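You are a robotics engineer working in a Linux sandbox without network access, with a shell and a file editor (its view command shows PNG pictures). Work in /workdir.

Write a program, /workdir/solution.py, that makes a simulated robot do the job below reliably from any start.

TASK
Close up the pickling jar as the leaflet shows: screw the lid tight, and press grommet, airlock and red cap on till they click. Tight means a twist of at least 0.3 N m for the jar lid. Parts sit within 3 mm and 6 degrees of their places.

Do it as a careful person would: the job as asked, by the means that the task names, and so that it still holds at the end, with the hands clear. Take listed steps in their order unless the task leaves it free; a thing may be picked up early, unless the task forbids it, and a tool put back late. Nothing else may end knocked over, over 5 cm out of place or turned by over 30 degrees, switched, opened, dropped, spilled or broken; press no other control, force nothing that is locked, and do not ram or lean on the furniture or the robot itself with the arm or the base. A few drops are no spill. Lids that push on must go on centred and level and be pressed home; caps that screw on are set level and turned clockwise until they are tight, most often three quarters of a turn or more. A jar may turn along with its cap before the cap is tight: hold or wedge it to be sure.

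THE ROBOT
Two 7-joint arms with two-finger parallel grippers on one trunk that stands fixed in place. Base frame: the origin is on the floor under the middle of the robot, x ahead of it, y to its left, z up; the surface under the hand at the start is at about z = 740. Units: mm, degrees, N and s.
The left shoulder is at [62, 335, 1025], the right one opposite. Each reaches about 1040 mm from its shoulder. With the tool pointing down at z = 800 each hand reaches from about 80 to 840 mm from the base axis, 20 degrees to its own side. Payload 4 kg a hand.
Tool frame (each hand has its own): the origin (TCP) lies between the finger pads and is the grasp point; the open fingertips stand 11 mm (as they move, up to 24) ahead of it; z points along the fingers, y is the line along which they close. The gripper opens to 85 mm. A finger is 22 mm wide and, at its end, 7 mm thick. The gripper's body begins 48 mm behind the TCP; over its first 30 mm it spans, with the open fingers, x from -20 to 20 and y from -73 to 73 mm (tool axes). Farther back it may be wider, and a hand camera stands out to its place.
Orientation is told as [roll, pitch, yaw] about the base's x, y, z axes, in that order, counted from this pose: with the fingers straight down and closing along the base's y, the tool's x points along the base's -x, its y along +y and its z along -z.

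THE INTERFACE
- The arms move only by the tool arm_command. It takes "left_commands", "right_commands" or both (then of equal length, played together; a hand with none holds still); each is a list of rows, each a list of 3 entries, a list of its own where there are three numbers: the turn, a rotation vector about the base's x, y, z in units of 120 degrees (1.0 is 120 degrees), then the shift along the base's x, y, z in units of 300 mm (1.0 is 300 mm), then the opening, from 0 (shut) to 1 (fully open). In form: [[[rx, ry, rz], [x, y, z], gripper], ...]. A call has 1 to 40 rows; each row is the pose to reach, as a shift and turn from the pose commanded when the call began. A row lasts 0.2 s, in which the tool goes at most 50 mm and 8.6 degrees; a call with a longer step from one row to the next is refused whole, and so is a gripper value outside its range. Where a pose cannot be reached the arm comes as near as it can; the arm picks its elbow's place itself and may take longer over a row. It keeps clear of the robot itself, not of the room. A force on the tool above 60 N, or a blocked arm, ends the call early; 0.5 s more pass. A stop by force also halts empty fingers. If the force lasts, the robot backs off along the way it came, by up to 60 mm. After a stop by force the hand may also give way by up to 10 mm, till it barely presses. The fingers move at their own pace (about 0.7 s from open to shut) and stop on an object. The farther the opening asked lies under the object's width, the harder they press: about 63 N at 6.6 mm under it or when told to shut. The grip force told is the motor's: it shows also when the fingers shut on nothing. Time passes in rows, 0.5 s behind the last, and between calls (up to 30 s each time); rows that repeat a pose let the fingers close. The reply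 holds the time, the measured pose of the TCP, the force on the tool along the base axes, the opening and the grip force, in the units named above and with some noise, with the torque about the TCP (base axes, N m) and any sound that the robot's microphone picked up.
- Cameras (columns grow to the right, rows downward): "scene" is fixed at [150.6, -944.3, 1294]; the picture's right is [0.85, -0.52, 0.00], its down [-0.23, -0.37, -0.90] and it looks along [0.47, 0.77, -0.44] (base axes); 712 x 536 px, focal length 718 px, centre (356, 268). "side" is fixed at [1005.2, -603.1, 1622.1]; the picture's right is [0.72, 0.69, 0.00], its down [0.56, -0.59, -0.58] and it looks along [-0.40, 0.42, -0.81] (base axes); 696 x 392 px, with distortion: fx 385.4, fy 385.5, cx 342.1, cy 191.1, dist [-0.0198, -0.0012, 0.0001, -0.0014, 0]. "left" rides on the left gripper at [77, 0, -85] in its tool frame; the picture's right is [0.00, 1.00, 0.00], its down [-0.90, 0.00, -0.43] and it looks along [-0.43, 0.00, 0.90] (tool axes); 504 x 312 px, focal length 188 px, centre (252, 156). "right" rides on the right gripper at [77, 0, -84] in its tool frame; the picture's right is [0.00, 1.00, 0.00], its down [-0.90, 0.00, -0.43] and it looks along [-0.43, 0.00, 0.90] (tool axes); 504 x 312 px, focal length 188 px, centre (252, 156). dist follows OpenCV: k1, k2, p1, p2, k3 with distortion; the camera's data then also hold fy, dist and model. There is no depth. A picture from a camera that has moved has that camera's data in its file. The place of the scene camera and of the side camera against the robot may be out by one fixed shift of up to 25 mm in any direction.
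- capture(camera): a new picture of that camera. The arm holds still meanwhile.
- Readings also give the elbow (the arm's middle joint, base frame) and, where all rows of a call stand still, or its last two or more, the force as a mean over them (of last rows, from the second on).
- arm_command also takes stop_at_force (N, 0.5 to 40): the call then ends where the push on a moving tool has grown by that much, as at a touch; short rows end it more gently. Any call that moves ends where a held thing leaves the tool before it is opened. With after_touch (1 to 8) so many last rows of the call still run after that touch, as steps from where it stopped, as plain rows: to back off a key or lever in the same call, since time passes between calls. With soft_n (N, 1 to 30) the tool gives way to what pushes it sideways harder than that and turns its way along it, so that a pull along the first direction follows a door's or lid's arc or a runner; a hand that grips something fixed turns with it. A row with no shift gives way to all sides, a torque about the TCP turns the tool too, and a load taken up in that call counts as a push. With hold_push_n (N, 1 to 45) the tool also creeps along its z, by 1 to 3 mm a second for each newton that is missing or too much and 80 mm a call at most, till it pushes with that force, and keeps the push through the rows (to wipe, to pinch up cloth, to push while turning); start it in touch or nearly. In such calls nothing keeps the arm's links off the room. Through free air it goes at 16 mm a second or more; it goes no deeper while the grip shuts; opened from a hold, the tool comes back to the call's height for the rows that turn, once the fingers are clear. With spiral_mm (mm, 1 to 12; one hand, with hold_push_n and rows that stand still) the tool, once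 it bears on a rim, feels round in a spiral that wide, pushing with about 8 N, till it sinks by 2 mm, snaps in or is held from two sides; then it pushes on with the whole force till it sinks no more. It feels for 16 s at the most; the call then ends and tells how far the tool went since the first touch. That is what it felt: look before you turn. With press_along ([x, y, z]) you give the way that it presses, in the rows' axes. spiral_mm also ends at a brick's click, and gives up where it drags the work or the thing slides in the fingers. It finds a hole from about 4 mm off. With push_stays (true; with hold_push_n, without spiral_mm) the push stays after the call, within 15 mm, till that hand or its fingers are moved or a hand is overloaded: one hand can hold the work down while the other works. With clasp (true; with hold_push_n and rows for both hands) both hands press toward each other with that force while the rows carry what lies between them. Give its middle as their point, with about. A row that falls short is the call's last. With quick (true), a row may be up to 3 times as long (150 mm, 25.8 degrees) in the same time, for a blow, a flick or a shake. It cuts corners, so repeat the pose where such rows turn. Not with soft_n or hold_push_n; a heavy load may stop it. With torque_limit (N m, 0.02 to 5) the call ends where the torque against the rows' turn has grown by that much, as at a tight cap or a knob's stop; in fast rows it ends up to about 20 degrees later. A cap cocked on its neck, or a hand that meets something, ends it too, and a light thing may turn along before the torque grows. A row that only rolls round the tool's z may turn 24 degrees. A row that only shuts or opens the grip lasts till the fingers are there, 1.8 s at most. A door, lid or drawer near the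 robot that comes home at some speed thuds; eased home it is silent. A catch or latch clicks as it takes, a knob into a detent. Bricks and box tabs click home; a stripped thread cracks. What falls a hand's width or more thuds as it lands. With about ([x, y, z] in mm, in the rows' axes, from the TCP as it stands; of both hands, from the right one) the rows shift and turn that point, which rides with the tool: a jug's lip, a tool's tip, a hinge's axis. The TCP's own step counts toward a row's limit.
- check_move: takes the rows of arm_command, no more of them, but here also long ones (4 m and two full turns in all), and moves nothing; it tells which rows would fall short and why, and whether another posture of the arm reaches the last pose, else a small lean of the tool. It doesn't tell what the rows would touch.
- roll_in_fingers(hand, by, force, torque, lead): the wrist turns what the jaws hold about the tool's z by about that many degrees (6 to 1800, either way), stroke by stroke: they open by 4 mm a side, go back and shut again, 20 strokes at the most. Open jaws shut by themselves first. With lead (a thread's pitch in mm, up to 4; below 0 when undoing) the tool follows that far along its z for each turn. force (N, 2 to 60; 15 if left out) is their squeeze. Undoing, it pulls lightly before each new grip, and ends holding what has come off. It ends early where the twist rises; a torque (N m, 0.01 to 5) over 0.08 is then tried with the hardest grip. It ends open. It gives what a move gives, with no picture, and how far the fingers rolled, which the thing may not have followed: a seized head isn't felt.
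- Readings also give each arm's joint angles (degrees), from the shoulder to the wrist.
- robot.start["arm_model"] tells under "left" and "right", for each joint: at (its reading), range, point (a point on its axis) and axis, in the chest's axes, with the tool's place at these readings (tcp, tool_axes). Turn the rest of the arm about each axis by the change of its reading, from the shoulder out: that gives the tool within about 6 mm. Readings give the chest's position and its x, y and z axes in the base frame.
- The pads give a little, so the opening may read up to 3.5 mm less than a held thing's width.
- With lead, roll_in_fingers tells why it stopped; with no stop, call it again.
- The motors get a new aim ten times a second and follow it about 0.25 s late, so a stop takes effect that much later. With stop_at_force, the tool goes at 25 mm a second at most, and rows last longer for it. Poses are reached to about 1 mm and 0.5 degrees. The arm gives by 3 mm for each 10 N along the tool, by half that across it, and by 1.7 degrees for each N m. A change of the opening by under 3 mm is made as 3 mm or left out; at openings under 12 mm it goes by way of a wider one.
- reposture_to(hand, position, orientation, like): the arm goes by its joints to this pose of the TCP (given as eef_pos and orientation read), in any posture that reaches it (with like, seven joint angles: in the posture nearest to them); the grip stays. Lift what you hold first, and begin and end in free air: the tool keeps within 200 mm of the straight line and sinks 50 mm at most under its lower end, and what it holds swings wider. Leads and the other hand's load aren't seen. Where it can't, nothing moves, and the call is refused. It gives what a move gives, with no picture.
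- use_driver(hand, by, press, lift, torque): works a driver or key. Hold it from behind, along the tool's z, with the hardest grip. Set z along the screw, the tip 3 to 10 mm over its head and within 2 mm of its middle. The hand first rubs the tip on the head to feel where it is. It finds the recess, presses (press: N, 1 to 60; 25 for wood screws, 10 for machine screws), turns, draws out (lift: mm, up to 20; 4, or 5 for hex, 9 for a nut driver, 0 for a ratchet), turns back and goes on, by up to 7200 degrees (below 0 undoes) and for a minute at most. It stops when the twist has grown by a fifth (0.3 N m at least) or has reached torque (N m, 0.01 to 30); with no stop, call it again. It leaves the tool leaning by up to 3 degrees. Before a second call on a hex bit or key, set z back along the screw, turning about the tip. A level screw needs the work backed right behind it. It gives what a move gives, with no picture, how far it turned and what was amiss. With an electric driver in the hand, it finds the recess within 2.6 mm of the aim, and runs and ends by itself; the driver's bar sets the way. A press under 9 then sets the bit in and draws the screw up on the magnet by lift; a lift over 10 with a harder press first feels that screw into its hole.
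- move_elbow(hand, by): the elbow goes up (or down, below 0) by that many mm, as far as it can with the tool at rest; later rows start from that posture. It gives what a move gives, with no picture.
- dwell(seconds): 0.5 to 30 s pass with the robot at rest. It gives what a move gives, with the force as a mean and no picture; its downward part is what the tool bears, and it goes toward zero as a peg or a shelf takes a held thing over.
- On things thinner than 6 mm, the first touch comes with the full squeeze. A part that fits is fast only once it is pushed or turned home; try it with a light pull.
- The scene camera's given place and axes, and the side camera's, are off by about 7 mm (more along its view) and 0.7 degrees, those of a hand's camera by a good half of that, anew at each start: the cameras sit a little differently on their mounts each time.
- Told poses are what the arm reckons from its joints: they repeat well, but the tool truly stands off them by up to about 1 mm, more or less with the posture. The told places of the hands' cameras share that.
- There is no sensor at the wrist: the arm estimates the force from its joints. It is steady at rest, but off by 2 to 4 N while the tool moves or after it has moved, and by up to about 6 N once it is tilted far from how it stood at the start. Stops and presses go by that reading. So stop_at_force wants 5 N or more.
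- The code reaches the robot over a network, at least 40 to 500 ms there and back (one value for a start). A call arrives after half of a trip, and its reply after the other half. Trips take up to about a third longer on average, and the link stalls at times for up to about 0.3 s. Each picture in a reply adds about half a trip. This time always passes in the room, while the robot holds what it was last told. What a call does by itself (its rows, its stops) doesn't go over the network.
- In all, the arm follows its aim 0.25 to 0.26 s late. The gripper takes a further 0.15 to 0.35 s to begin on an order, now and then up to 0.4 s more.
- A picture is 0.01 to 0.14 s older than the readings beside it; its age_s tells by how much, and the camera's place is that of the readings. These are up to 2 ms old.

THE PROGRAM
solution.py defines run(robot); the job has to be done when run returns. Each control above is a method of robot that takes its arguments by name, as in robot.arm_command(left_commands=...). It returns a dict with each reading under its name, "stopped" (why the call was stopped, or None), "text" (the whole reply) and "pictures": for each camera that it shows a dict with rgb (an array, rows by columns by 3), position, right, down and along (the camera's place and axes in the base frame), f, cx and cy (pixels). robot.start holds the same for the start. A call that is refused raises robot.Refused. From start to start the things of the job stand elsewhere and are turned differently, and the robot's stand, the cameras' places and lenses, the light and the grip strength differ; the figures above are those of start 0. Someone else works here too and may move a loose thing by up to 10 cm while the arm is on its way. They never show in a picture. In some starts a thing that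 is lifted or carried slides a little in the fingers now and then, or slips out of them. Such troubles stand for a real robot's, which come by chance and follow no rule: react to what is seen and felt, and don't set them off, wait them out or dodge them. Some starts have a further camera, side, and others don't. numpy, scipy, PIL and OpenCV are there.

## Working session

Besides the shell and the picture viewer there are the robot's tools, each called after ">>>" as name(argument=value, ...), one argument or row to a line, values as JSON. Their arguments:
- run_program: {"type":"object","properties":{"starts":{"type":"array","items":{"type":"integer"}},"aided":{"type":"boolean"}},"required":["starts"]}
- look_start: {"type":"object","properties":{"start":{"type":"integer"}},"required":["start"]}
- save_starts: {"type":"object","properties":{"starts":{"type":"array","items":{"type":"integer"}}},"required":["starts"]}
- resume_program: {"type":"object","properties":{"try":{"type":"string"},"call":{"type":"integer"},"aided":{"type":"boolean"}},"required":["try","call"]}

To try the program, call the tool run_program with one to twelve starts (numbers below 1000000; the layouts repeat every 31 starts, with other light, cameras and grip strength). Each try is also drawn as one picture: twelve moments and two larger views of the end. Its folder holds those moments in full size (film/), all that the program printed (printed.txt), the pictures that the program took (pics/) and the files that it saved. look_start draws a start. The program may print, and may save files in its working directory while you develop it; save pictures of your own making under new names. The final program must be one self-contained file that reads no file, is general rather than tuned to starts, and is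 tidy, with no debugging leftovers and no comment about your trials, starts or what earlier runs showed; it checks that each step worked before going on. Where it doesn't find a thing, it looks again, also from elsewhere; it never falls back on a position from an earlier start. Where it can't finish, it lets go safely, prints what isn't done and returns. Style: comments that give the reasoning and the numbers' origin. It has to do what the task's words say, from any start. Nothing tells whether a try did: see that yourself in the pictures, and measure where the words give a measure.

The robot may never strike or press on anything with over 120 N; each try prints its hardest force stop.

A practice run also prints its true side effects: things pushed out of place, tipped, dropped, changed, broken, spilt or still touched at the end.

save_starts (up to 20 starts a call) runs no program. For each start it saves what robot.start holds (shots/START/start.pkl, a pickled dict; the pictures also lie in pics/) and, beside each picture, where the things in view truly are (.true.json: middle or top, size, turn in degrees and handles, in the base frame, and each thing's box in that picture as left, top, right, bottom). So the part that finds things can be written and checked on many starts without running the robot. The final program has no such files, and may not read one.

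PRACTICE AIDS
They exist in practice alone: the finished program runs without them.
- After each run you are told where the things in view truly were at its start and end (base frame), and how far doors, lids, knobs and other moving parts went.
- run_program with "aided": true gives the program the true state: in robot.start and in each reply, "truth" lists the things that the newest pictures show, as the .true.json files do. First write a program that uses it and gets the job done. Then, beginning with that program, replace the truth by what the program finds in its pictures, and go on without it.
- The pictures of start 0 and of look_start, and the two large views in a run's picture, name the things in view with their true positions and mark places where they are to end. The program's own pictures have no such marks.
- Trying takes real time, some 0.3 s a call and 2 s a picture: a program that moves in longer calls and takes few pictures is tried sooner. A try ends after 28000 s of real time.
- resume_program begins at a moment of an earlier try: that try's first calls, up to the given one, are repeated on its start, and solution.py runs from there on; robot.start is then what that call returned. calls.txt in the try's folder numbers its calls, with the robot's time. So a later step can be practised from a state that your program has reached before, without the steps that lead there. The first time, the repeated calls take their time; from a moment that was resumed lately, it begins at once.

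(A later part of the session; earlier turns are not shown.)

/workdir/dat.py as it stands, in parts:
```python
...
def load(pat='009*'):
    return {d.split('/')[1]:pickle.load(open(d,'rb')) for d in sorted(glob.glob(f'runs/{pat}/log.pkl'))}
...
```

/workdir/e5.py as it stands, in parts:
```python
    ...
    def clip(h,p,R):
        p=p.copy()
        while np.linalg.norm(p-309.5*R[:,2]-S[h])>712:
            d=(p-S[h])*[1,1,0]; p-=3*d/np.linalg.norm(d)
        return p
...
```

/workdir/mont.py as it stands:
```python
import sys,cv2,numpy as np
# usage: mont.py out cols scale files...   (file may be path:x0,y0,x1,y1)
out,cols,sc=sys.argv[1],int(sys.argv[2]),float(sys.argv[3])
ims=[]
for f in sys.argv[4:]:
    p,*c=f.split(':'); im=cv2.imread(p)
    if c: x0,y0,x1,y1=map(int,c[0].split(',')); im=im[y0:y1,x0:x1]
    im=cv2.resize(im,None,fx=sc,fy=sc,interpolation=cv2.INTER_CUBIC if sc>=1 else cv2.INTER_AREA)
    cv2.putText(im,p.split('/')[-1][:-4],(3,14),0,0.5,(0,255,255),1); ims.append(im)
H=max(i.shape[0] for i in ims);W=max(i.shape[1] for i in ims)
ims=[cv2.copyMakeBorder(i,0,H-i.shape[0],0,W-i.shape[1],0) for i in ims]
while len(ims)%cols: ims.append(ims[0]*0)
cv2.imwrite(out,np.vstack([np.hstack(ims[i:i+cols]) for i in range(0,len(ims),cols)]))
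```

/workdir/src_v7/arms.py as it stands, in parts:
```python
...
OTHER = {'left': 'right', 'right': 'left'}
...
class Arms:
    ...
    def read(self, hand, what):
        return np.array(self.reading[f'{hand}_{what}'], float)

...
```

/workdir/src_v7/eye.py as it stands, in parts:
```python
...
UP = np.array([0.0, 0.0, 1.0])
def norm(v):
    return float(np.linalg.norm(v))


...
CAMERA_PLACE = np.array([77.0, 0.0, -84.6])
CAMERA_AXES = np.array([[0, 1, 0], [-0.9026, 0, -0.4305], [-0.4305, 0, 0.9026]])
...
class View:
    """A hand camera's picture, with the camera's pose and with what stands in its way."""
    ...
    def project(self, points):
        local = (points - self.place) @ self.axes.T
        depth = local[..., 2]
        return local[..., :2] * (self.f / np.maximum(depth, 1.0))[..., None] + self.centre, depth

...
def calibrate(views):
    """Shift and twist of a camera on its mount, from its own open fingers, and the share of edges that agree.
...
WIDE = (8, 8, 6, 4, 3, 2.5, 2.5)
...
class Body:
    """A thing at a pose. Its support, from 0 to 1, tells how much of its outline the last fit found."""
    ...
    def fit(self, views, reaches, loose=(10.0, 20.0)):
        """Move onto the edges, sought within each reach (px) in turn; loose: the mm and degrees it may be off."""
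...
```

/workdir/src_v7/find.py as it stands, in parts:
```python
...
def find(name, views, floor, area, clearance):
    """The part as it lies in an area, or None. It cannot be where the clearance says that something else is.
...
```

View /workdir/v/b.png

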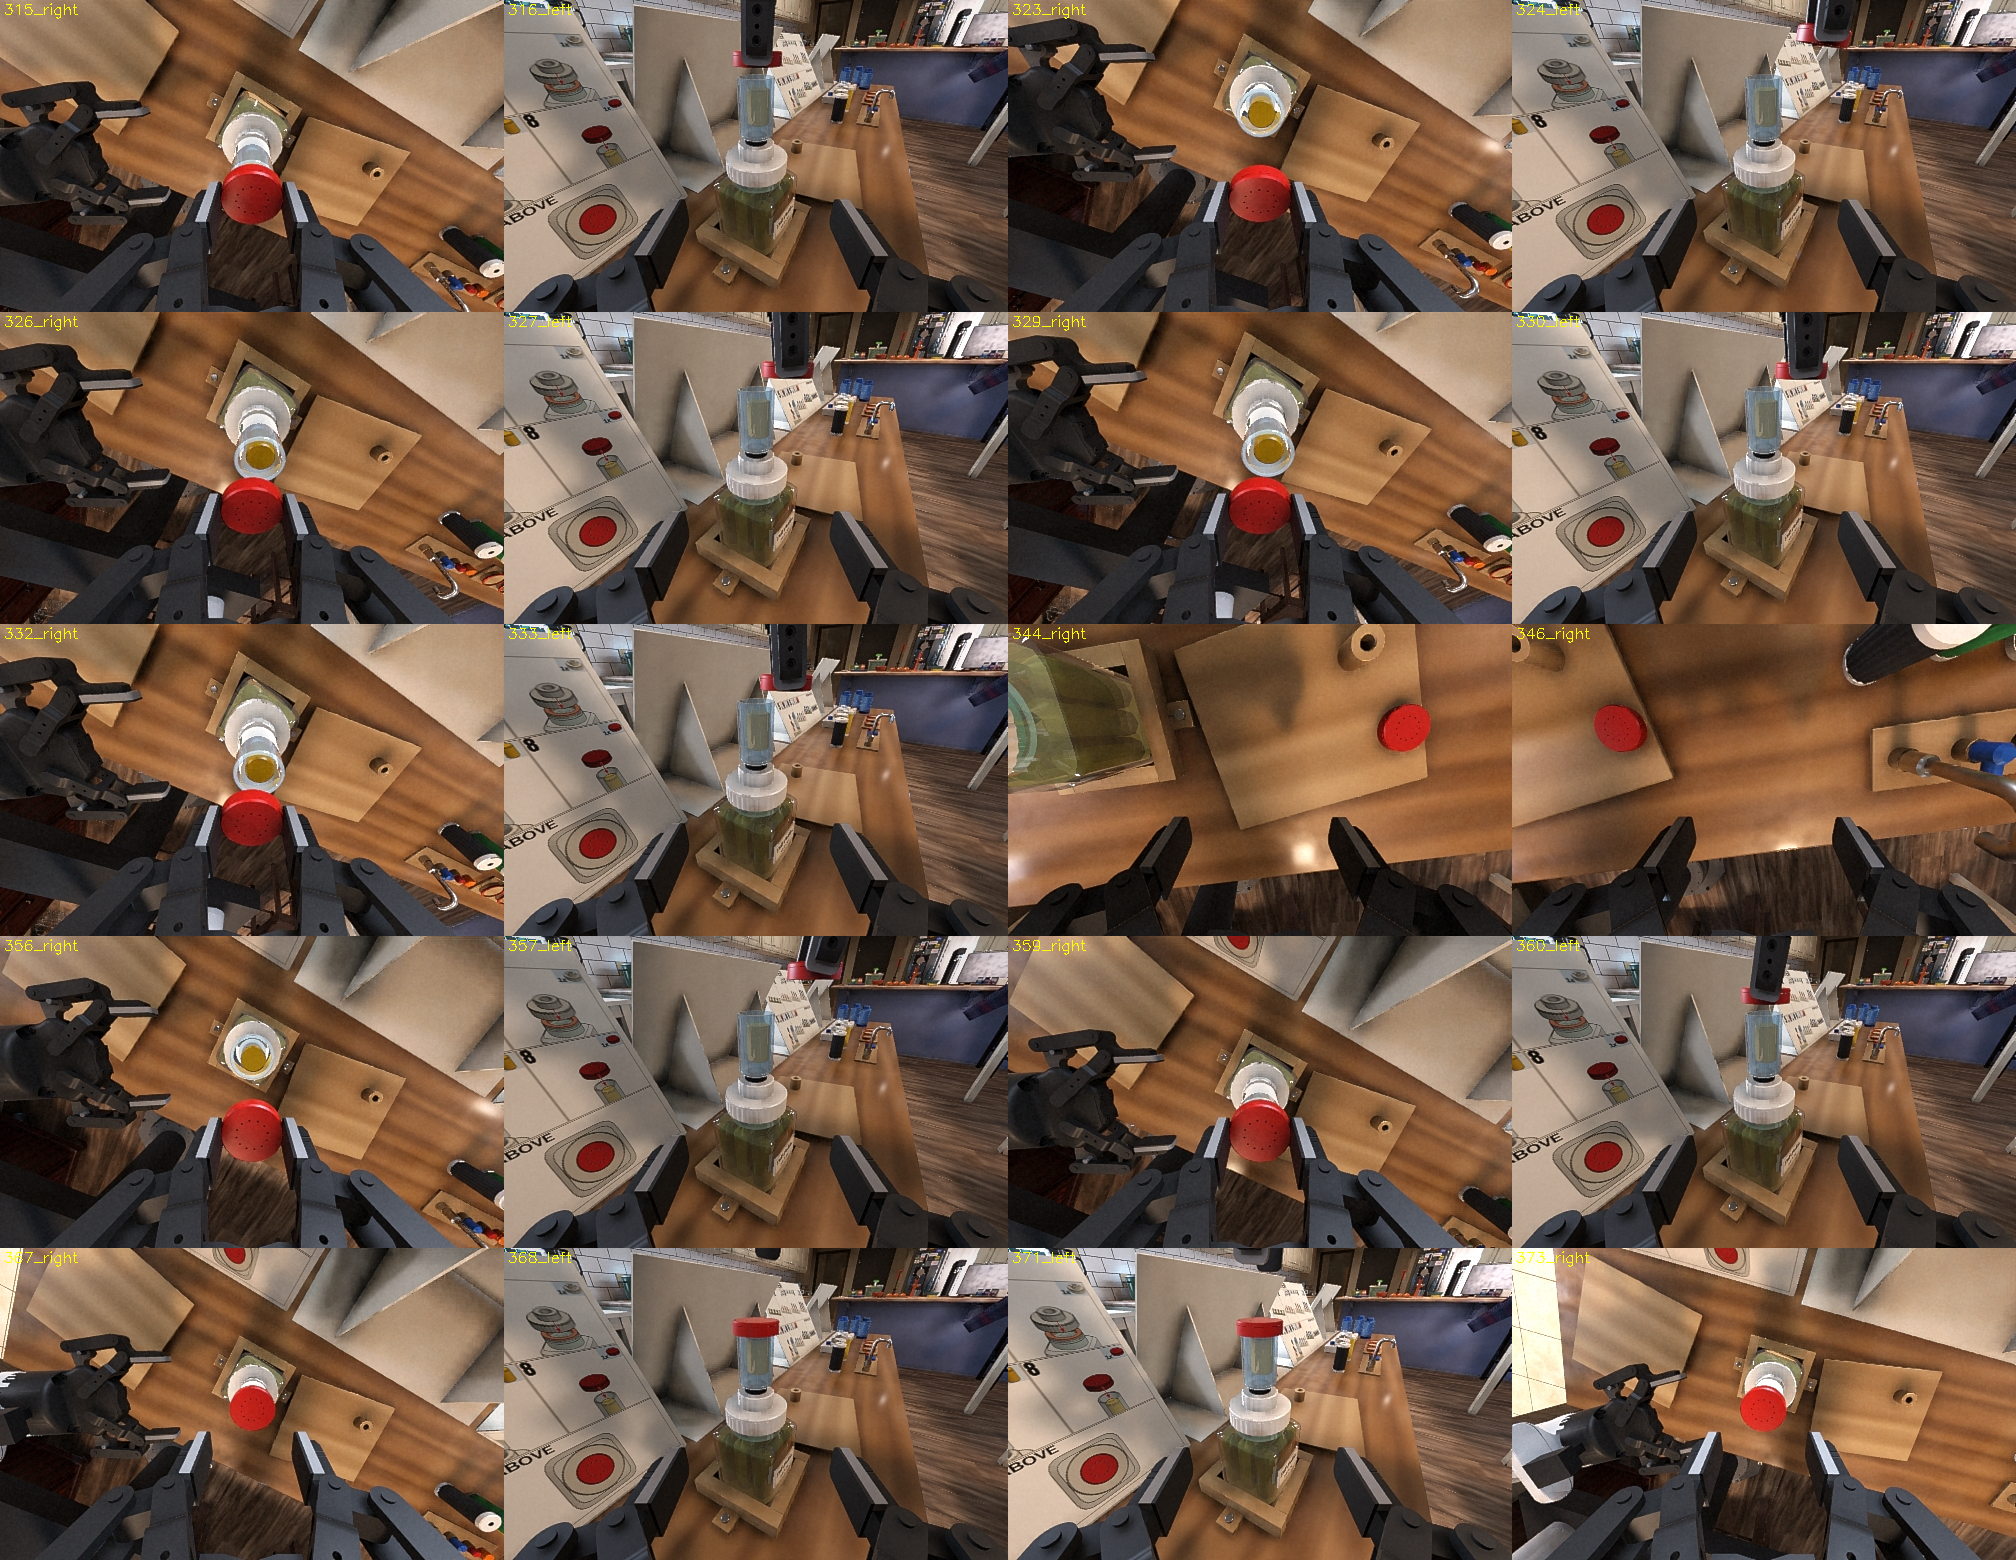

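```bash
cd /workdir; cat lg.py; cat cupo.py; cat src/dev.py; cat src/cupx.py; cat src/res.py
```

```text
from t1 import *
exec(open('src/arms.py').read()+open('src/job.py').read())
np.set_printoptions(suppress=True,precision=2,linewidth=200)
def log(run): return pickle.load(open(glob.glob(f'runs/{run}*/log.pkl')[0],'rb'))
def V(e):
    v=mkview(e,e['mount']); v.hiding=[Body(*h) for h in e['hiding']]; return v
def B(b): return 'None' if b is None else f"{b.name} {b.centre.round(1)} ax {b.axis.round(2)} s{b.support:.2f}"
def crop(v,c,size=250,mm=110):
    uv,z=v.project(np.array(c,float)); s=max(int(mm*v.f/z),8)
    return cv2.resize(cv2.getRectSubPix(v.rgb[...,::-1].copy(),(s,s),tuple(map(float,uv))),(size,size),interpolation=cv2.INTER_CUBIC).clip(0,255).astype('u1')
def sel(l,s): return [e for e in l if any(c.startswith(s) for c in e['ctx'])]
import glob,re,numpy as np
np.set_printoptions(precision=2,suppress=True,linewidth=200)
D=[];R=[]
for f in sorted(glob.glob('runs/019*/dbg.txt')+glob.glob('runs/02[12]*/dbg.txt')):
    L=open(f).read().split('\n'); last={}
    for i,l in enumerate(L):
        m=re.search(r'\. ([lr]) (\d+) \[(.*?)\] \[(.*?)\] F \[(.*?)\] Tz \S+ w (\S+)',l)
        if m:
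            p=np.array(eval(m[3])); 
            if m[2]=='1' and m[1] in last and p[2]>985 and float(m[6])==50: D.append(p-last[m[1]])
            last[m[1]]=p
        if 'set_in cup' in l:
            seq=[x for x in L[max(i-12,0):i+2]]
            j=max(k for k,x in enumerate(seq) if 'refit' in x)
            rim=np.array(eval(re.search(r'rim \[(.*?)\]',seq[j-1])[1])); c=np.array(eval(re.search(r'cup \[(.*?)\]',seq[j])[1]))
            P=[np.array(eval(re.search(r'\. [lr] \d+ \[(.*?)\]',x)[1])) for x in seq[:j] if re.search(r'\. [lr] \d+ \[',x)][-1]
            Q=[np.array(eval(re.search(r'\. [lr] \d+ \[(.*?)\]',x)[1])) for x in seq[j:] if re.search(r'\. [lr] \d+ \[',x)]
            print(f[5:-8],'rim',rim[:2],'tilt',re.search(r'tilt (\S+)',seq[j])[1],'at touch',(c-P+Q[-2]-rim)[:2],'opened',(c-P+Q[-1]-rim)[:2])
print(len(D),np.mean(D,0),np.std(D,0))


# ======== DEV LOGGING
import pickle, os, time, traceback, zlib
np.set_printoptions(suppress=True, linewidth=200)
_NM={'weight':'glass weight','gasket':'jar gasket','lid':'jar lid','grommet':'grommet','airlock':'airlock','cup':'float cup','cap':'airlock cap','neck':'pickling jar'}
_D=dict(views=[],truth={},t=0,n=0,ctx=[])
def _r(v,k=1): return '['+','.join(f'{x:.{k}f}' for x in np.ravel(v))+']'
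def L(*a):
    with open('dbg.txt','a') as f: print(f"{_D['t']:.0f}s #{_D['n']}",*a,file=f)
def _b(b):
    if b is None: return 'None'
    t=_D['truth'].get(_NM[b.name]); s=f"{b.name} {_r(b.centre)} tilt {angle(b.axis,UP):.1f} sup {b.support:.2f}"
    if t: s+=f" ERR {_r(b.centre-np.array(t['centre'])-(b.name=='neck')*46*UP)} ttilt {t['tilt']}"
    return s
class _Robot:
    def __init__(s,robot): s.robot=robot; s.start=robot.start; s.Refused=robot.Refused
    def __getattr__(s,name):
        def call(**k):
            r=getattr(s.robot,name)(**k); _D['n']+=1; _D['t']=r.get('time_s',_D['t'])
            for t in r.get('truth') or []: _D['truth'][t['name']]=t
            if name in('capture','check_move') and r.get('heard'): L('HEARD in',name,r['heard'])
            if name=='capture': _D['pic']=r['pictures'][k['camera']]; _D['seen']=r.get('truth'); return r
            if name=='check_move':
                x=[str(v)[:150] for a,v in r.items() if 'would fall' in a]
                if x: L('  . check',x)
                return r
            h=k.get('hand') or ('left' if 'left_commands' in k else 'right'); rows=k.get(h+'_commands',[])
            x={a[:40]:str(b)[:110] for a,b in r.items() if b is not None and (a in('stopped','heard') or 'reach' in a)}
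            L('  .',h[0],len(rows),_r(r[h+'_eef_pos']),_r(r[h+'_orientation']),'F',_r(r[h+'_contact_force']),'Tz',r[h+'_torque'][2],'w',r[h+'_grip_width'],r[h+'_grip_force'],'q',_r(r[h+'_joint angles'],0),x or '')
            if r.get('heard'): L('HEARD',r['heard'],'F',_r(r[h+'_contact_force']))
            if name=='reposture_to' and _D['n']>2: L('-- untwist',h)
            return r
        return call
def _wrap(name,after=None,before=None):
    f=getattr(Job,name)
    def g(self,*a,**k):
        _D['ctx'].append(name+' '+' '.join(x if isinstance(x,str) else x.name for x in a if isinstance(x,(str,Body))))
        if before: before(self,*a)
        try: r=f(self,*a,**k)
        except Trouble as e:
            if not getattr(e,'told',0): L('TROUBLE in',name,e,''); e.told=1
            raise
        finally: _D['ctx'].pop()
        if after: after(self,r,*a)
        return r
    setattr(Job,name,g)
def _look(self,v,hand):
    _D['views'].append(dict(tag=' '.join(_D['ctx'][-2:-1])+f" {_D['t']:.0f}s",ctx=list(_D['ctx']),cam=hand,pic=_D['pic'],left=tuple(self.arms.pose('left')),right=tuple(self.arms.pose('right')),w={h:self.arms.width(h) for h in OTHER},truth=_D['seen'],mount=self.mounts[hand],hiding=[(b.name,b.centre.copy(),b.axis.copy(),b.squash) for b in v.hiding]))
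_wrap('look',_look); _wrap('take')
_wrap('get_ready',lambda s,r:L('mounts',*[_r(m) for m in s.mounts.values()]))
_wrap('search',lambda s,r,names:[L('found',_b(b)) for b in [s.stack['neck']]+[s.loose.get(n) for n in names]])
_wrap('locate',lambda s,r,name,hand:L('located',hand,len(r),_b(s.loose[name]),f'open {open_end(s.loose[name],r):.2f}' if name=='cup' else ''))
_wrap('choose',lambda s,g,*a:L('grasp',g.hand,f'cost {g.cost:.1f} slant {g.slant} lean {angle(g.pose.axes[:,2],-UP):.0f} twist {lean_and_twist(g.hand,g.pose)[1]:.0f} open {g.opening} w {g.grip.width}'))
_wrap('close_on',lambda s,r,b,g:L('take',r,'w',s.arms.width(g.hand),'f',s.arms.read(g.hand,'grip_force'),_r(s.held[g.hand].centre) if r else ''))
_wrap('refit',lambda s,r,h,v:L('refit',len(v),_b(s.in_hand(h).fit(v,(2.5,),loose=(.01,.01))),'tool',_r(s.held[h].centre),f'{angle(s.held[h].axis,-UP):.1f}'))
_wrap('line_up',lambda s,r,n,own,side:L('line_up',n,'rim',_r(s.rim),'true',_D['truth'].get(_NM[n],{}).get('centre'),'side',_r(side.place-s._p),'sup',*[f'{Body(n,s.stack[n].centre).fit(v,(2.5,),loose=(.01,.01)).support:.2f}' for v in(own,[side])]),lambda s,n,own,side:setattr(s,'_p',side.place))
_wrap('set_in',lambda s,r,n,h:L('set_in',n,f'gap {s.in_hand(h).centre[2]-s.rim[2]-PARTS[n].seat:.1f}','F',_r(s.arms.read(h,'contact_force'))))
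_wrap('press',lambda s,r,h,c:L('pressed',s.arms.clicks,'of',c))
_wrap('inspect',lambda s,r,n,*a:L('inspect',r[1],_b(_D['best']),'off',_r(_D['best'].centre-s.rim-PARTS[n].seat*UP)))
_wrap('put_down',None,lambda s,h:L('-- put_down',h))
_wrap('cup_offset',lambda s,r,h:L('cup_offset',_r(r),_D['truth'].get('float cup',{}).get('centre')))
_wrap('tighten',lambda s,r,h:L('tight',r))
for _n in('hand_over','turn_lid','press_on','survey','lift_off','retrieve'): _wrap(_n,None,lambda s,*a,n=_n:L('--',n))
_wrap('assemble',None,lambda s,n:L('=====',n))
_fit=Body.fit
def fit(self,*a,**k):
    r=_fit(self,*a,**k)
    if _D['ctx'] and _D['ctx'][-1].startswith('inspect') and (_D.get('bn')!=_D['n'] or r.support>_D['best'].support): _D['best']=r; _D['bn']=_D['n']
    return r
Body.fit=fit
_run=run
def run(robot):
    t0=time.process_time()
    try: _run(_Robot(robot))
    except Exception: L(traceback.format_exc()); print('CRASH',traceback.format_exc()[-300:])
    finally: L('cpu',round(time.process_time()-t0)); pickle.dump(_D['views'],open('log.pkl','wb'))


def _setup(robot,name):
    l=pickle.load(open(f'/workdir/runs/{name}/log.pkl','rb')); now=robot.start['time_s']
    old=[e for e in l if float(e['tag'].split()[-1][:-1])<=now+.6]
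    job=Job(robot)
    for e in old: job.mounts[e['cam']]=e['mount']
    H={h[0]:Body(*h[:3]) for h in old[-1]['hiding']}; cup=H.pop('cup'); job.stack=H
    job.rim=job.stack['neck'].centre+11.5*UP; job.rim[2]=H['lid'].centre[2]-5; job.table=job.rim[2]-115
    job.arms.asked['right']=18
    job.arms.reading=robot.arm_command(left_commands=[[[0,0,0],[0,0,0],1]],right_commands=[[[0,0,0],[0,0,0],18/85]])
    job.taken['right']=Grasp(0,'right',PARTS['cup'].top,10,None,35,None); job.hold('right',cup)
    job.clicks=1
    return job
def _off(job,hand,twists=(0,)):
    seat=job.rim+PARTS['cup'].seat*UP; out=[]
    for tw in twists:
        job.come_over(hand,job.stack['airlock'].heights()[1]+10,50,tw)
        views=[job.look(hand),job.look(OTHER[hand])]; job.line_up('lid',views[:1],views[1]); views[0].hiding=[]
        seat=job.rim+PARTS['cup'].seat*UP
        b=Body('cup',seat).fit(views[:1],WIDE,loose=(4,.5)); ray=b.centre+16*UP-views[0].place
        d=b.centre-seat; d=d-ray*d[2]/ray[2]; out.append(d)
        t=_D['truth']['float cup']; print('twist',tw,'off',_r(d[:2]),f'sup {b.support:.2f}','true',t['centre'],t['tilt'],_D['truth']['airlock']['centre'])
    return np.mean(out,0)
def _drag(job,hand,d,way,load=2):
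    a=job.arms; level=job.rim[2]+PARTS['cup'].seat+half_height('cup')
    twist=(heading(job.rim-SHOULDERS[hand])-heading(way))%180-90
    pose=job.come_over(hand,level,50,twist)
    pose=moved(pose,(25+3.75)*pose.axes[:,1]-way/2)
    for _ in range(2): a.straight(hand,moved(pose,15*UP))
    left=a.feel(hand,moved(pose,-load*UP),2.5)
    f=a.read(hand,'contact_force'); p=a.pose(hand).place
    a.nudge(hand,way); print('drag',_r(way[:2]),'left',round(left,1),'F',_r(f),_r(a.read(hand,'contact_force')),'went',_r(a.pose(hand).place-p))
    a.nudge(hand,20*UP)
def _run(robot):
    job=_setup(robot,'022_start550546'); a=job.arms; hand='right'
    exec(open('/workdir/exp.txt').read())


def _run(robot):
    name, steps = open('/workdir/resume.txt').read().split()[:1][0], open('/workdir/resume.txt').read().split()[1:]
    l=pickle.load(open(f'/workdir/runs/{name}/log.pkl','rb')); now=robot.start['time_s']
    old=[e for e in l if float(e['tag'].split()[-1][:-1])<=now+.6]
    job=Job(robot)
    for e in old: job.mounts[e['cam']]=e['mount']
    job.stack={h[0]:Body(*h[:3]) for h in old[-1]['hiding']}; job.rim=job.stack['neck'].centre+11.5*UP; job.table=job.rim[2]-115
    if steps[0]=='+lid': job.stack['lid']=Body('lid',job.rim+13*UP); steps[0]='lid'
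    job.arms.reading=robot.arm_command(left_commands=[[[0,0,0],[0,0,0],1]],right_commands=[[[0,0,0],[0,0,0],1]])
    for s in steps: print(s,job.assemble(s))
    job.stand_clear()
```

```bash
cd /workdir; cat > js.py <<'EOF'
# views from the pics/ of a clean run (tool pose derived from the camera's json)
import json,glob,os
exec(open('src/eye.py').read()+open('src/find.py').read()+open('src/arms.py').read()+open('src/job.py').read())
np.set_printoptions(suppress=True,precision=2,linewidth=200)
def raw(f):
    j=json.load(open(f[:-4]+'.json')); j['rgb']=cv2.imread(f)[...,::-1]
    A=np.array([j['right'],j['down'],j['along']]); U,_,W=np.linalg.svd(A); A=U@W
    axes=A.T@CAMERA_AXES; U,_,W=np.linalg.svd(axes); axes=U@W
    return j,np.array(j['position'])-axes@CAMERA_PLACE,axes
FAR=(np.array([-2000.,0,0]),np.eye(3),85.)
def pics(run):
    return [f for f in sorted(glob.glob(f'runs/{run}/pics/*.png')) if not os.path.basename(f).startswith('000')]
def jview(f,mount=np.zeros(6),w=85.):
    j,p,a=raw(f); return View(j,[(p,a,w),FAR],mount)
def mounts(run):
    out={}
    for h in OTHER:
        f=[f for f in pics(run) if h in f][0]
        out[h],s=calibrate([jview(f)])
    return out
def crop(v,c,size=250,mm=110):
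    uv,z=v.project(np.array(c,float)); s=max(int(mm*v.f/z),8)
    return cv2.resize(cv2.getRectSubPix(v.rgb[...,::-1].copy(),(s,s),tuple(map(float,uv))),(size,size),interpolation=cv2.INTER_CUBIC).clip(0,255).astype('u1')
EOF
cat > cupj.py <<'EOF'
from js import *
T={70282:(-100,-2,-1),398685:(-100,0,-1),636180:(-150,0,0),848852:(-100,-1,-1),389383:(-200,-2,-1),115647:(-150,-2,-2),677482:(-100,-1,-1),65180:(-100,-1,0),349983:(-100,0,-1),244324:(-100,0,0),708415:(-100,0,-1),93598:(-150,-2,-2)}
rows=[]
for s,(y,dx,dy) in T.items():
    run=f'026_start{s}'; M=mounts(run); print(s,'true',dx,dy); row=[]
    for f in pics(run)[-34:]:
        if 'right' not in f: continue
        v=jview(f,M['right'],41.)
        if norm(v.place[:2]-[700,y])>110 or v.place[2]<1000: continue
        seat=np.array([700,y,913.5])
        lid=Body('lid',[700,y,860]); v.hiding=[Body('airlock',[700,y,901])]; lid.fit([v],(6,4,3,2.5,2.5),loose=(1.5,.2))
        v.hiding=[]
        cup=Body('cup',seat).fit([v],WIDE,loose=(4,.5))
        if cup.support<.3: continue
        al=Body('airlock',[700,y,901]).fit([v],(6,4,3,2.5,2.5),loose=(2,.2))
        def lev(b,z,top):
            sight=b.centre+top*UP-v.place; o=b.centre-[700,y,z]; return (o-o[2]/sight[2]*sight)[:2]
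        c,l,a=lev(cup,913.5,16.4),lev(lid,860,0),lev(al,900.5,39.5)
        print('  ',f[-13:-4],'cam',v.place-[700,y,0],'cup',c,f'{cup.support:.2f}','lid',l,f'{lid.support:.2f}','air',a,f'{al.support:.2f}','cup-lid',c-l,'cup-air',c-a)
        row.append(crop(v,[700,y,925],160,70))
    rows.append(np.hstack((row+[row[0]*0]*8)[:6]))
cv2.imwrite('v/a.png',np.hstack([np.vstack(rows[:6]),np.vstack(rows[6:])]))
EOF
python cupj.py
```

```text
70282 true -2 -1
   309_right cam [  12.17    5.96 1090.16] cup [-2.11 -3.05] 0.70 lid [-0.38 -1.72] 0.79 air [-1.89 -0.81] 0.23 cup-lid [-1.74 -1.33] cup-air [-0.22 -2.24]
   343_right cam [  12.58    7.79 1090.25] cup [-2.04 -2.59] 0.56 lid [-0.3  -1.48] 0.80 air [-1.87 -0.37] 0.19 cup-lid [-1.73 -1.11] cup-air [-0.17 -2.22]
398685 true 0 -1
   303_right cam [  14.6     5.51 1086.46] cup [-1.29 -0.05] 0.60 lid [-1.47  0.12] 0.76 air [-1.77  0.34] 0.23 cup-lid [ 0.18 -0.17] cup-air [ 0.48 -0.39]
636180 true 0 0
   274_right cam [  66.88   19.83 1086.94] cup [-1.21 -0.83] 0.36 lid [-1.81 -1.54] 0.68 air [-1.64 -1.71] 0.46 cup-lid [0.6  0.71] cup-air [0.42 0.88]
   277_right cam [  66.99   19.74 1087.84] cup [-1.17 -0.96] 0.35 lid [-1.82 -1.74] 0.69 air [-1.49 -1.83] 0.47 cup-lid [0.65 0.78] cup-air [0.32 0.87]
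   293_right cam [   9.35    6.39 1091.26] cup [-1.6  -1.26] 0.81 lid [-1.42 -1.76] 0.68 air [-3.74 -0.69] 0.20 cup-lid [-0.18  0.5 ] cup-air [ 2.14 -0.57]
848852 true -1 -1
   314_right cam [  15.51    8.08 1082.3 ] cup [-1.69 -0.15] 0.60 lid [-0.19  0.62] 0.78 air [-0.3   0.42] 0.24 cup-lid [-1.5  -0.78] cup-air [-1.39 -0.57]
389383 true -2 -1
   287_right cam [  73.39   18.47 1081.75] cup [-1.5  -0.29] 0.33 lid [-0.86 -0.13] 0.75 air [-0.44  0.14] 0.45 cup-lid [-0.65 -0.16] cup-air [-1.06 -0.43]
   290_right cam [  73.39   18.57 1081.75] cup [-1.48 -0.24] 0.35 lid [-0.84 -0.08] 0.76 air [-0.45  0.2 ] 0.45 cup-lid [-0.65 -0.16] cup-air [-1.04 -0.44]
   306_right cam [   9.06    8.07 1087.7 ] cup [-2.52 -0.23] 0.70 lid [-0.22  0.1 ] 0.80 air [-1.74 -1.56] 0.22 cup-lid [-2.3  -0.33] cup-air [-0.78  1.33]
115647 true -2 -2
   300_right cam [  10.05    4.1  1081.97] cup [-3.09 -3.88] 0.73 lid [-1.93 -2.48] 0.75 air [-3.24 -1.  ] 0.24 cup-lid [-1.16 -1.4 ] cup-air [ 0.14 -2.88]
   311_right cam [  10.01    4.07 1078.97] cup [-3.02 -3.61] 0.69 lid [-1.91 -2.26] 0.72 air [-2.68 -2.24] 0.25 cup-lid [-1.11 -1.35] cup-air [-0.34 -1.37]
   323_right cam [  23.54   11.78 1069.01] cup [-2.67 -3.27] 0.51 lid [-1.82 -2.08] 0.64 air [-1.04 -1.4 ] 0.41 cup-lid [-0.85 -1.19] cup-air [-1.63 -1.87]
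   326_right cam [  50.06   31.53 1045.21] cup [-1.8  -2.62] 0.36 lid [-1.8 -2. ] 0.62 air [-0.13 -0.78] 0.37 cup-lid [-0.   -0.62] cup-air [-1.66 -1.85]
   329_right cam [  47.49   30.28 1043.03] cup [-1.87 -2.53] 0.36 lid [-1.74 -1.95] 0.58 air [-0.4 -0.8] 0.46 cup-lid [-0.14 -0.58] cup-air [-1.47 -1.72]
   332_right cam [  51.64   31.62 1044.52] cup [-1.9  -2.78] 0.35 lid [-1.89 -2.16] 0.60 air [-0.34 -0.99] 0.35 cup-lid [-0.01 -0.62] cup-air [-1.55 -1.8 ]
   356_right cam [  11.15    5.   1081.57] cup [-2.91 -3.55] 0.73 lid [-1.64 -2.1 ] 0.77 air [-2.49 -1.09] 0.25 cup-lid [-1.27 -1.45] cup-air [-0.42 -2.46]
   380_right cam [   9.76    5.12 1082.97] cup [-3.15 -3.54] 0.67 lid [-1.99 -2.25] 0.75 air [-3.17 -1.38] 0.25 cup-lid [-1.16 -1.29] cup-air [ 0.02 -2.16]
677482 true -1 -1
   277_right cam [  62.88   23.74 1077.93] cup [-0.85 -1.91] 0.32 lid [-0.88 -2.03] 0.78 air [-0.34 -1.83] 0.42 cup-lid [0.03 0.13] cup-air [-0.52 -0.08]
   280_right cam [  63.2    25.17 1077.31] cup [-0.82 -1.8 ] 0.30 lid [-0.87 -1.91] 0.82 air [-0.38 -1.8 ] 0.42 cup-lid [0.05 0.11] cup-air [-0.44 -0.01]
   297_right cam [   9.73    6.51 1079.69] cup [-0.74 -1.8 ] 0.63 lid [-0.59 -2.06] 0.85 air [-1.74 -1.91] 0.25 cup-lid [-0.15  0.26] cup-air [1.   0.11]
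65180 true -1 0
   298_right cam [  59.38   24.91 1075.61] cup [-0.78  1.27] 0.31 lid [-1.03  0.5 ] 0.80 air [-0.5   0.52] 0.43 cup-lid [0.25 0.77] cup-air [-0.29  0.75]
   314_right cam [  -9.82   -3.37 1086.76] cup [-1.08  0.55] 0.69 lid [-0.68  0.34] 0.86 air [1.47 1.45] 0.25 cup-lid [-0.4   0.21] cup-air [-2.55 -0.89]
349983 true 0 -1
   327_right cam [  56.27   23.69 1081.6 ] cup [-0.19 -0.19] 0.36 lid [-1.63  0.21] 0.76 air [-1.28  0.35] 0.40 cup-lid [ 1.44 -0.41] cup-air [ 1.09 -0.55]
   330_right cam [  56.48   24.13 1080.7 ] cup [ 0.21 -0.05] 0.31 lid [-1.25  0.  ] 0.70 air [-0.88  0.37] 0.39 cup-lid [ 1.46 -0.05] cup-air [ 1.1  -0.43]
   346_right cam [   5.91    7.47 1079.94] cup [-0.33  0.25] 0.63 lid [-0.8   0.55] 0.80 air [-2.34 -1.25] 0.24 cup-lid [ 0.47 -0.3 ] cup-air [2.01 1.5 ]
244324 true 0 0
   318_right cam [  59.25   23.23 1093.65] cup [-0.23  1.59] 0.32 lid [-1.21  1.13] 0.77 air [-1.06  1.05] 0.41 cup-lid [0.98 0.46] cup-air [0.83 0.54]
   321_right cam [  59.95   23.93 1092.85] cup [-0.36  1.68] 0.33 lid [-1.37  1.21] 0.79 air [-1.1   0.97] 0.42 cup-lid [1.01 0.47] cup-air [0.74 0.7 ]
   337_right cam [   9.52    6.8  1091.77] cup [-0.44  1.29] 0.71 lid [-0.82  0.93] 0.81 air [-2.19 -0.91] 0.23 cup-lid [0.39 0.35] cup-air [1.76 2.2 ]
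708415 true 0 -1
   306_right cam [  10.21    4.85 1082.77] cup [-2.47 -1.42] 0.66 lid [-2.91 -1.23] 0.77 air [-3.3  -1.67] 0.22 cup-lid [ 0.45 -0.19] cup-air [0.83 0.25]
93598 true -2 -2
   349_right cam [  69.25   16.47 1093.22] cup [-0.95 -3.47] 0.35 lid [-1.08 -2.52] 0.65 air [-0.19 -2.26] 0.45 cup-lid [ 0.13 -0.95] cup-air [-0.76 -1.21]
   352_right cam [  68.55   18.67 1091.91] cup [-1.   -3.32] 0.34 lid [-0.89 -2.59] 0.70 air [-0.15 -2.17] 0.46 cup-lid [-0.11 -0.73] cup-air [-0.85 -1.15]
   368_right cam [  11.55    4.41 1095.45] cup [-1.67 -3.83] 0.65 lid [-0.36 -2.78] 0.66 air [-2.69 -0.29] 0.22 cup-lid [-1.31 -1.05] cup-air [ 1.02 -3.54]
```

```bash
cd /workdir; cat ev.sh; grep -h "TROUBLE" runs/019*/dbg.txt runs/021*/dbg.txt runs/022*/dbg.txt | sed 's/^[0-9]*s #[0-9]* //' | cut -c1-110 | sort | uniq -c | sort -rn; grep -h "set_in cap" runs/019*/dbg.txt runs/021*/dbg.txt runs/022*/dbg.txt | awk '{print $6}' | sort -n | tr '\n' ' '; echo; for f in runs/019*/dbg.txt runs/021*/dbg.txt runs/022*/dbg.txt; do sed -n '/===== cap/,$p' $f | grep -c "refit"; done | tr '\n' ' '; ls runs/*/log.pkl | wc -l
```

```text
#!/bin/bash
# ev.sh RUNPREFIX [regex]: key events of each run
for d in runs/$1*/; do n=${d##*start}; n=${n%/}; echo "== $d L$((n%31)) $(tail -1 $d/dbg.txt)"; grep -v '  \. ' $d/dbg.txt | grep -E "${2:-TROUBLE|Traceback|Error|untwist|put_down|lift_off|retrieve|inspect False|take False|pop|thud|crack}" | cut -c1-${3:-190}; done
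      6 TROUBLE in turn_lid it does not get tight 
      5 TROUBLE in search it is nowhere to be seen 
      4 TROUBLE in take it moved while the hand was on its way 
      4 TROUBLE in locate it is not where it was seen 
      2 TROUBLE in set_in it is the wrong way up 
      2 TROUBLE in refit the lid slipped out of the fingers 
      2 TROUBLE in refit the glass weight slipped out of the fingers 
      2 TROUBLE in refit the gasket slipped out of the fingers 
      2 TROUBLE in refit it slipped out of the fingers 
      2 TROUBLE in close_on the fingers closed to 0 mm without it 
0.2 0.7 0.9 1.0 1.0 1.0 1.1 1.1 1.1 1.1 1.3 1.3 1.3 1.4 1.4 1.4 1.4 1.5 1.5 1.5 1.5 1.5 1.6 1.6 1.7 1.8 1.8 1.9 1.9 2.1 2.1 2.3 2.4 3.7 
2 2 0 2 2 0 2 2 2 2 2 2 4 2 2 2 2 2 2 2 0 3 2 2 2 2 2 2 3 2 2 2 2 2 2 2 99
```

```bash
cd /workdir; P=runs/026_start115647/pics; python mont.py v/b.png 6 3 $P/313_left.png:200,0,330,130 $P/316_left.png:200,0,330,130 $P/324_left.png:200,0,330,130 $P/360_left.png:200,0,330,130 $P/368_left.png:200,0,330,130 $P/371_left.png:200,0,330,130 $P/381_left.png:200,0,330,130 $P/384_left.png:200,0,330,130 $P/391_left.png:200,0,330,130 $P/315_right.png:190,100,320,230 $P/359_right.png:190,100,320,230 $P/383_right.png:190,100,320,230
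```

```text
(no output)
```

View /workdir/v/b.png

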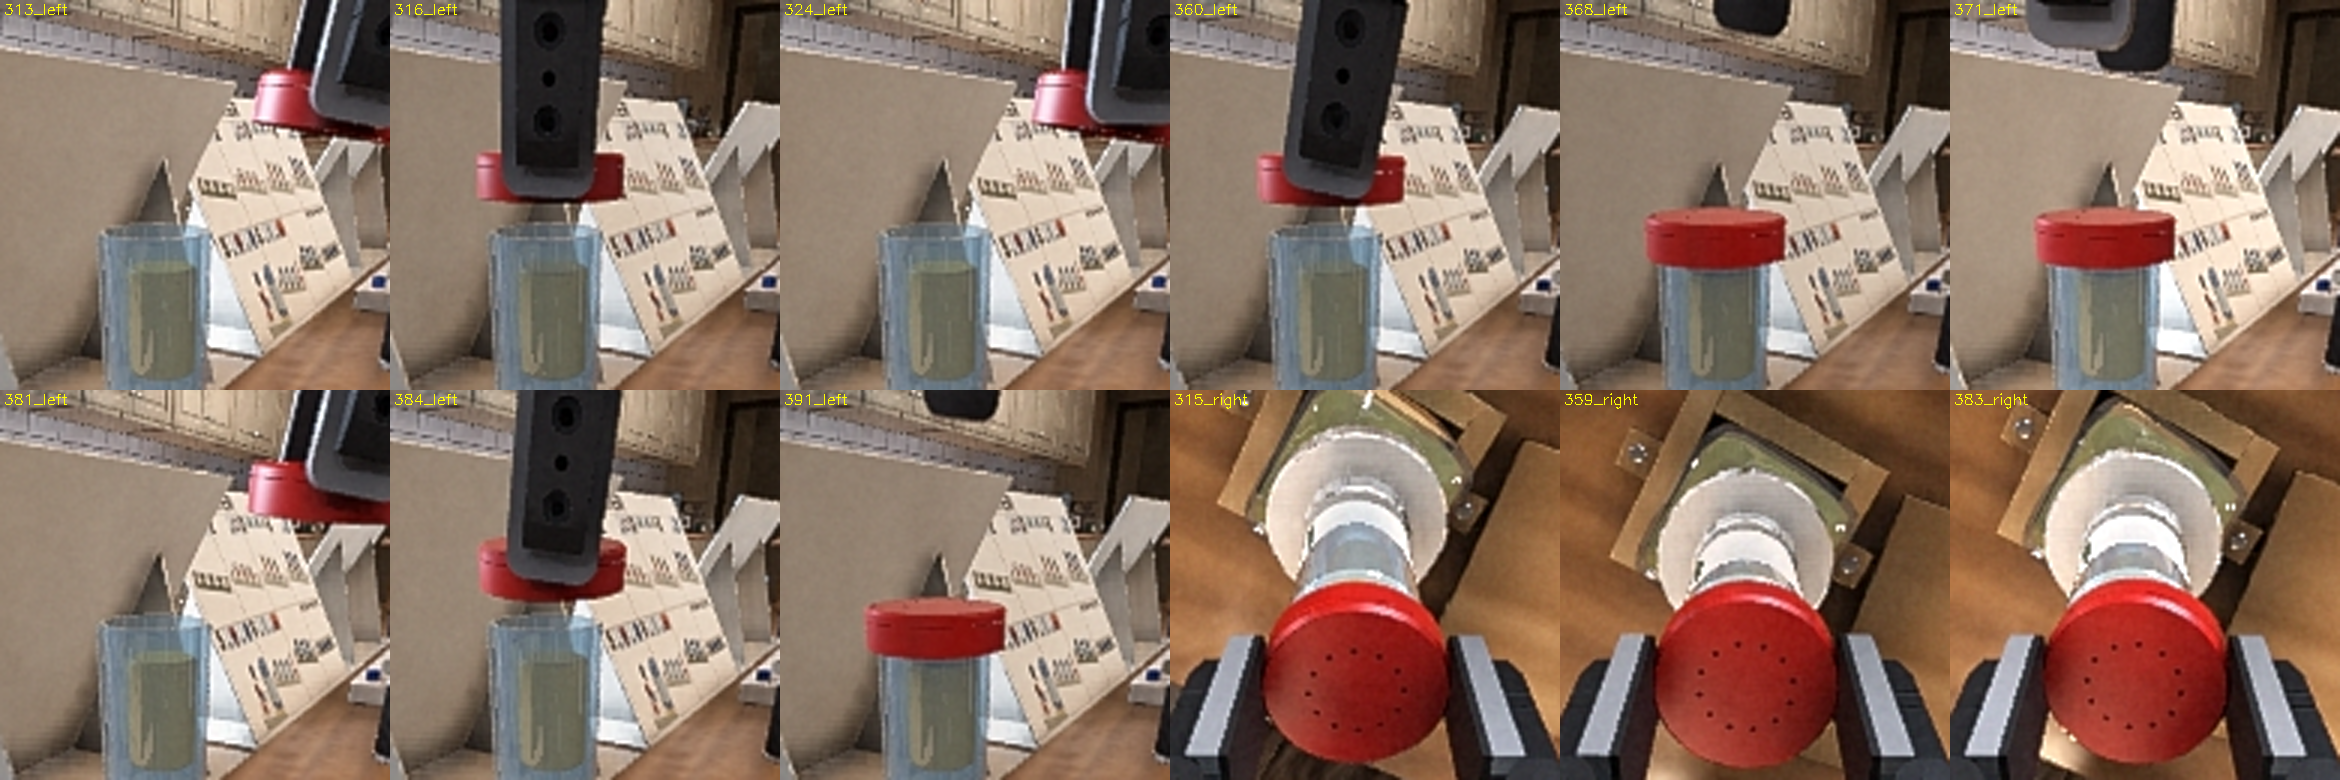

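```bash
cd /workdir; P=runs/026_start65180/pics; ls $P | grep png | tail -32 | tr '\n' ' '; python mont.py v/b.png 4 1 $(ls $P/*.png | tail -30 | head -16)
```

```text
216_right.png 218_right.png 221_right.png 228_right.png 229_left.png 231_right.png 232_left.png 238_right.png 239_left.png 257_right.png 259_right.png 262_right.png 270_right.png 272_right.png 275_right.png 281_right.png 282_left.png 285_right.png 286_left.png 295_right.png 296_left.png 298_right.png 299_left.png 303_right.png 305_right.png 308_right.png 314_right.png 315_left.png 318_right.png 319_left.png 325_right.png 326_left.png 
```

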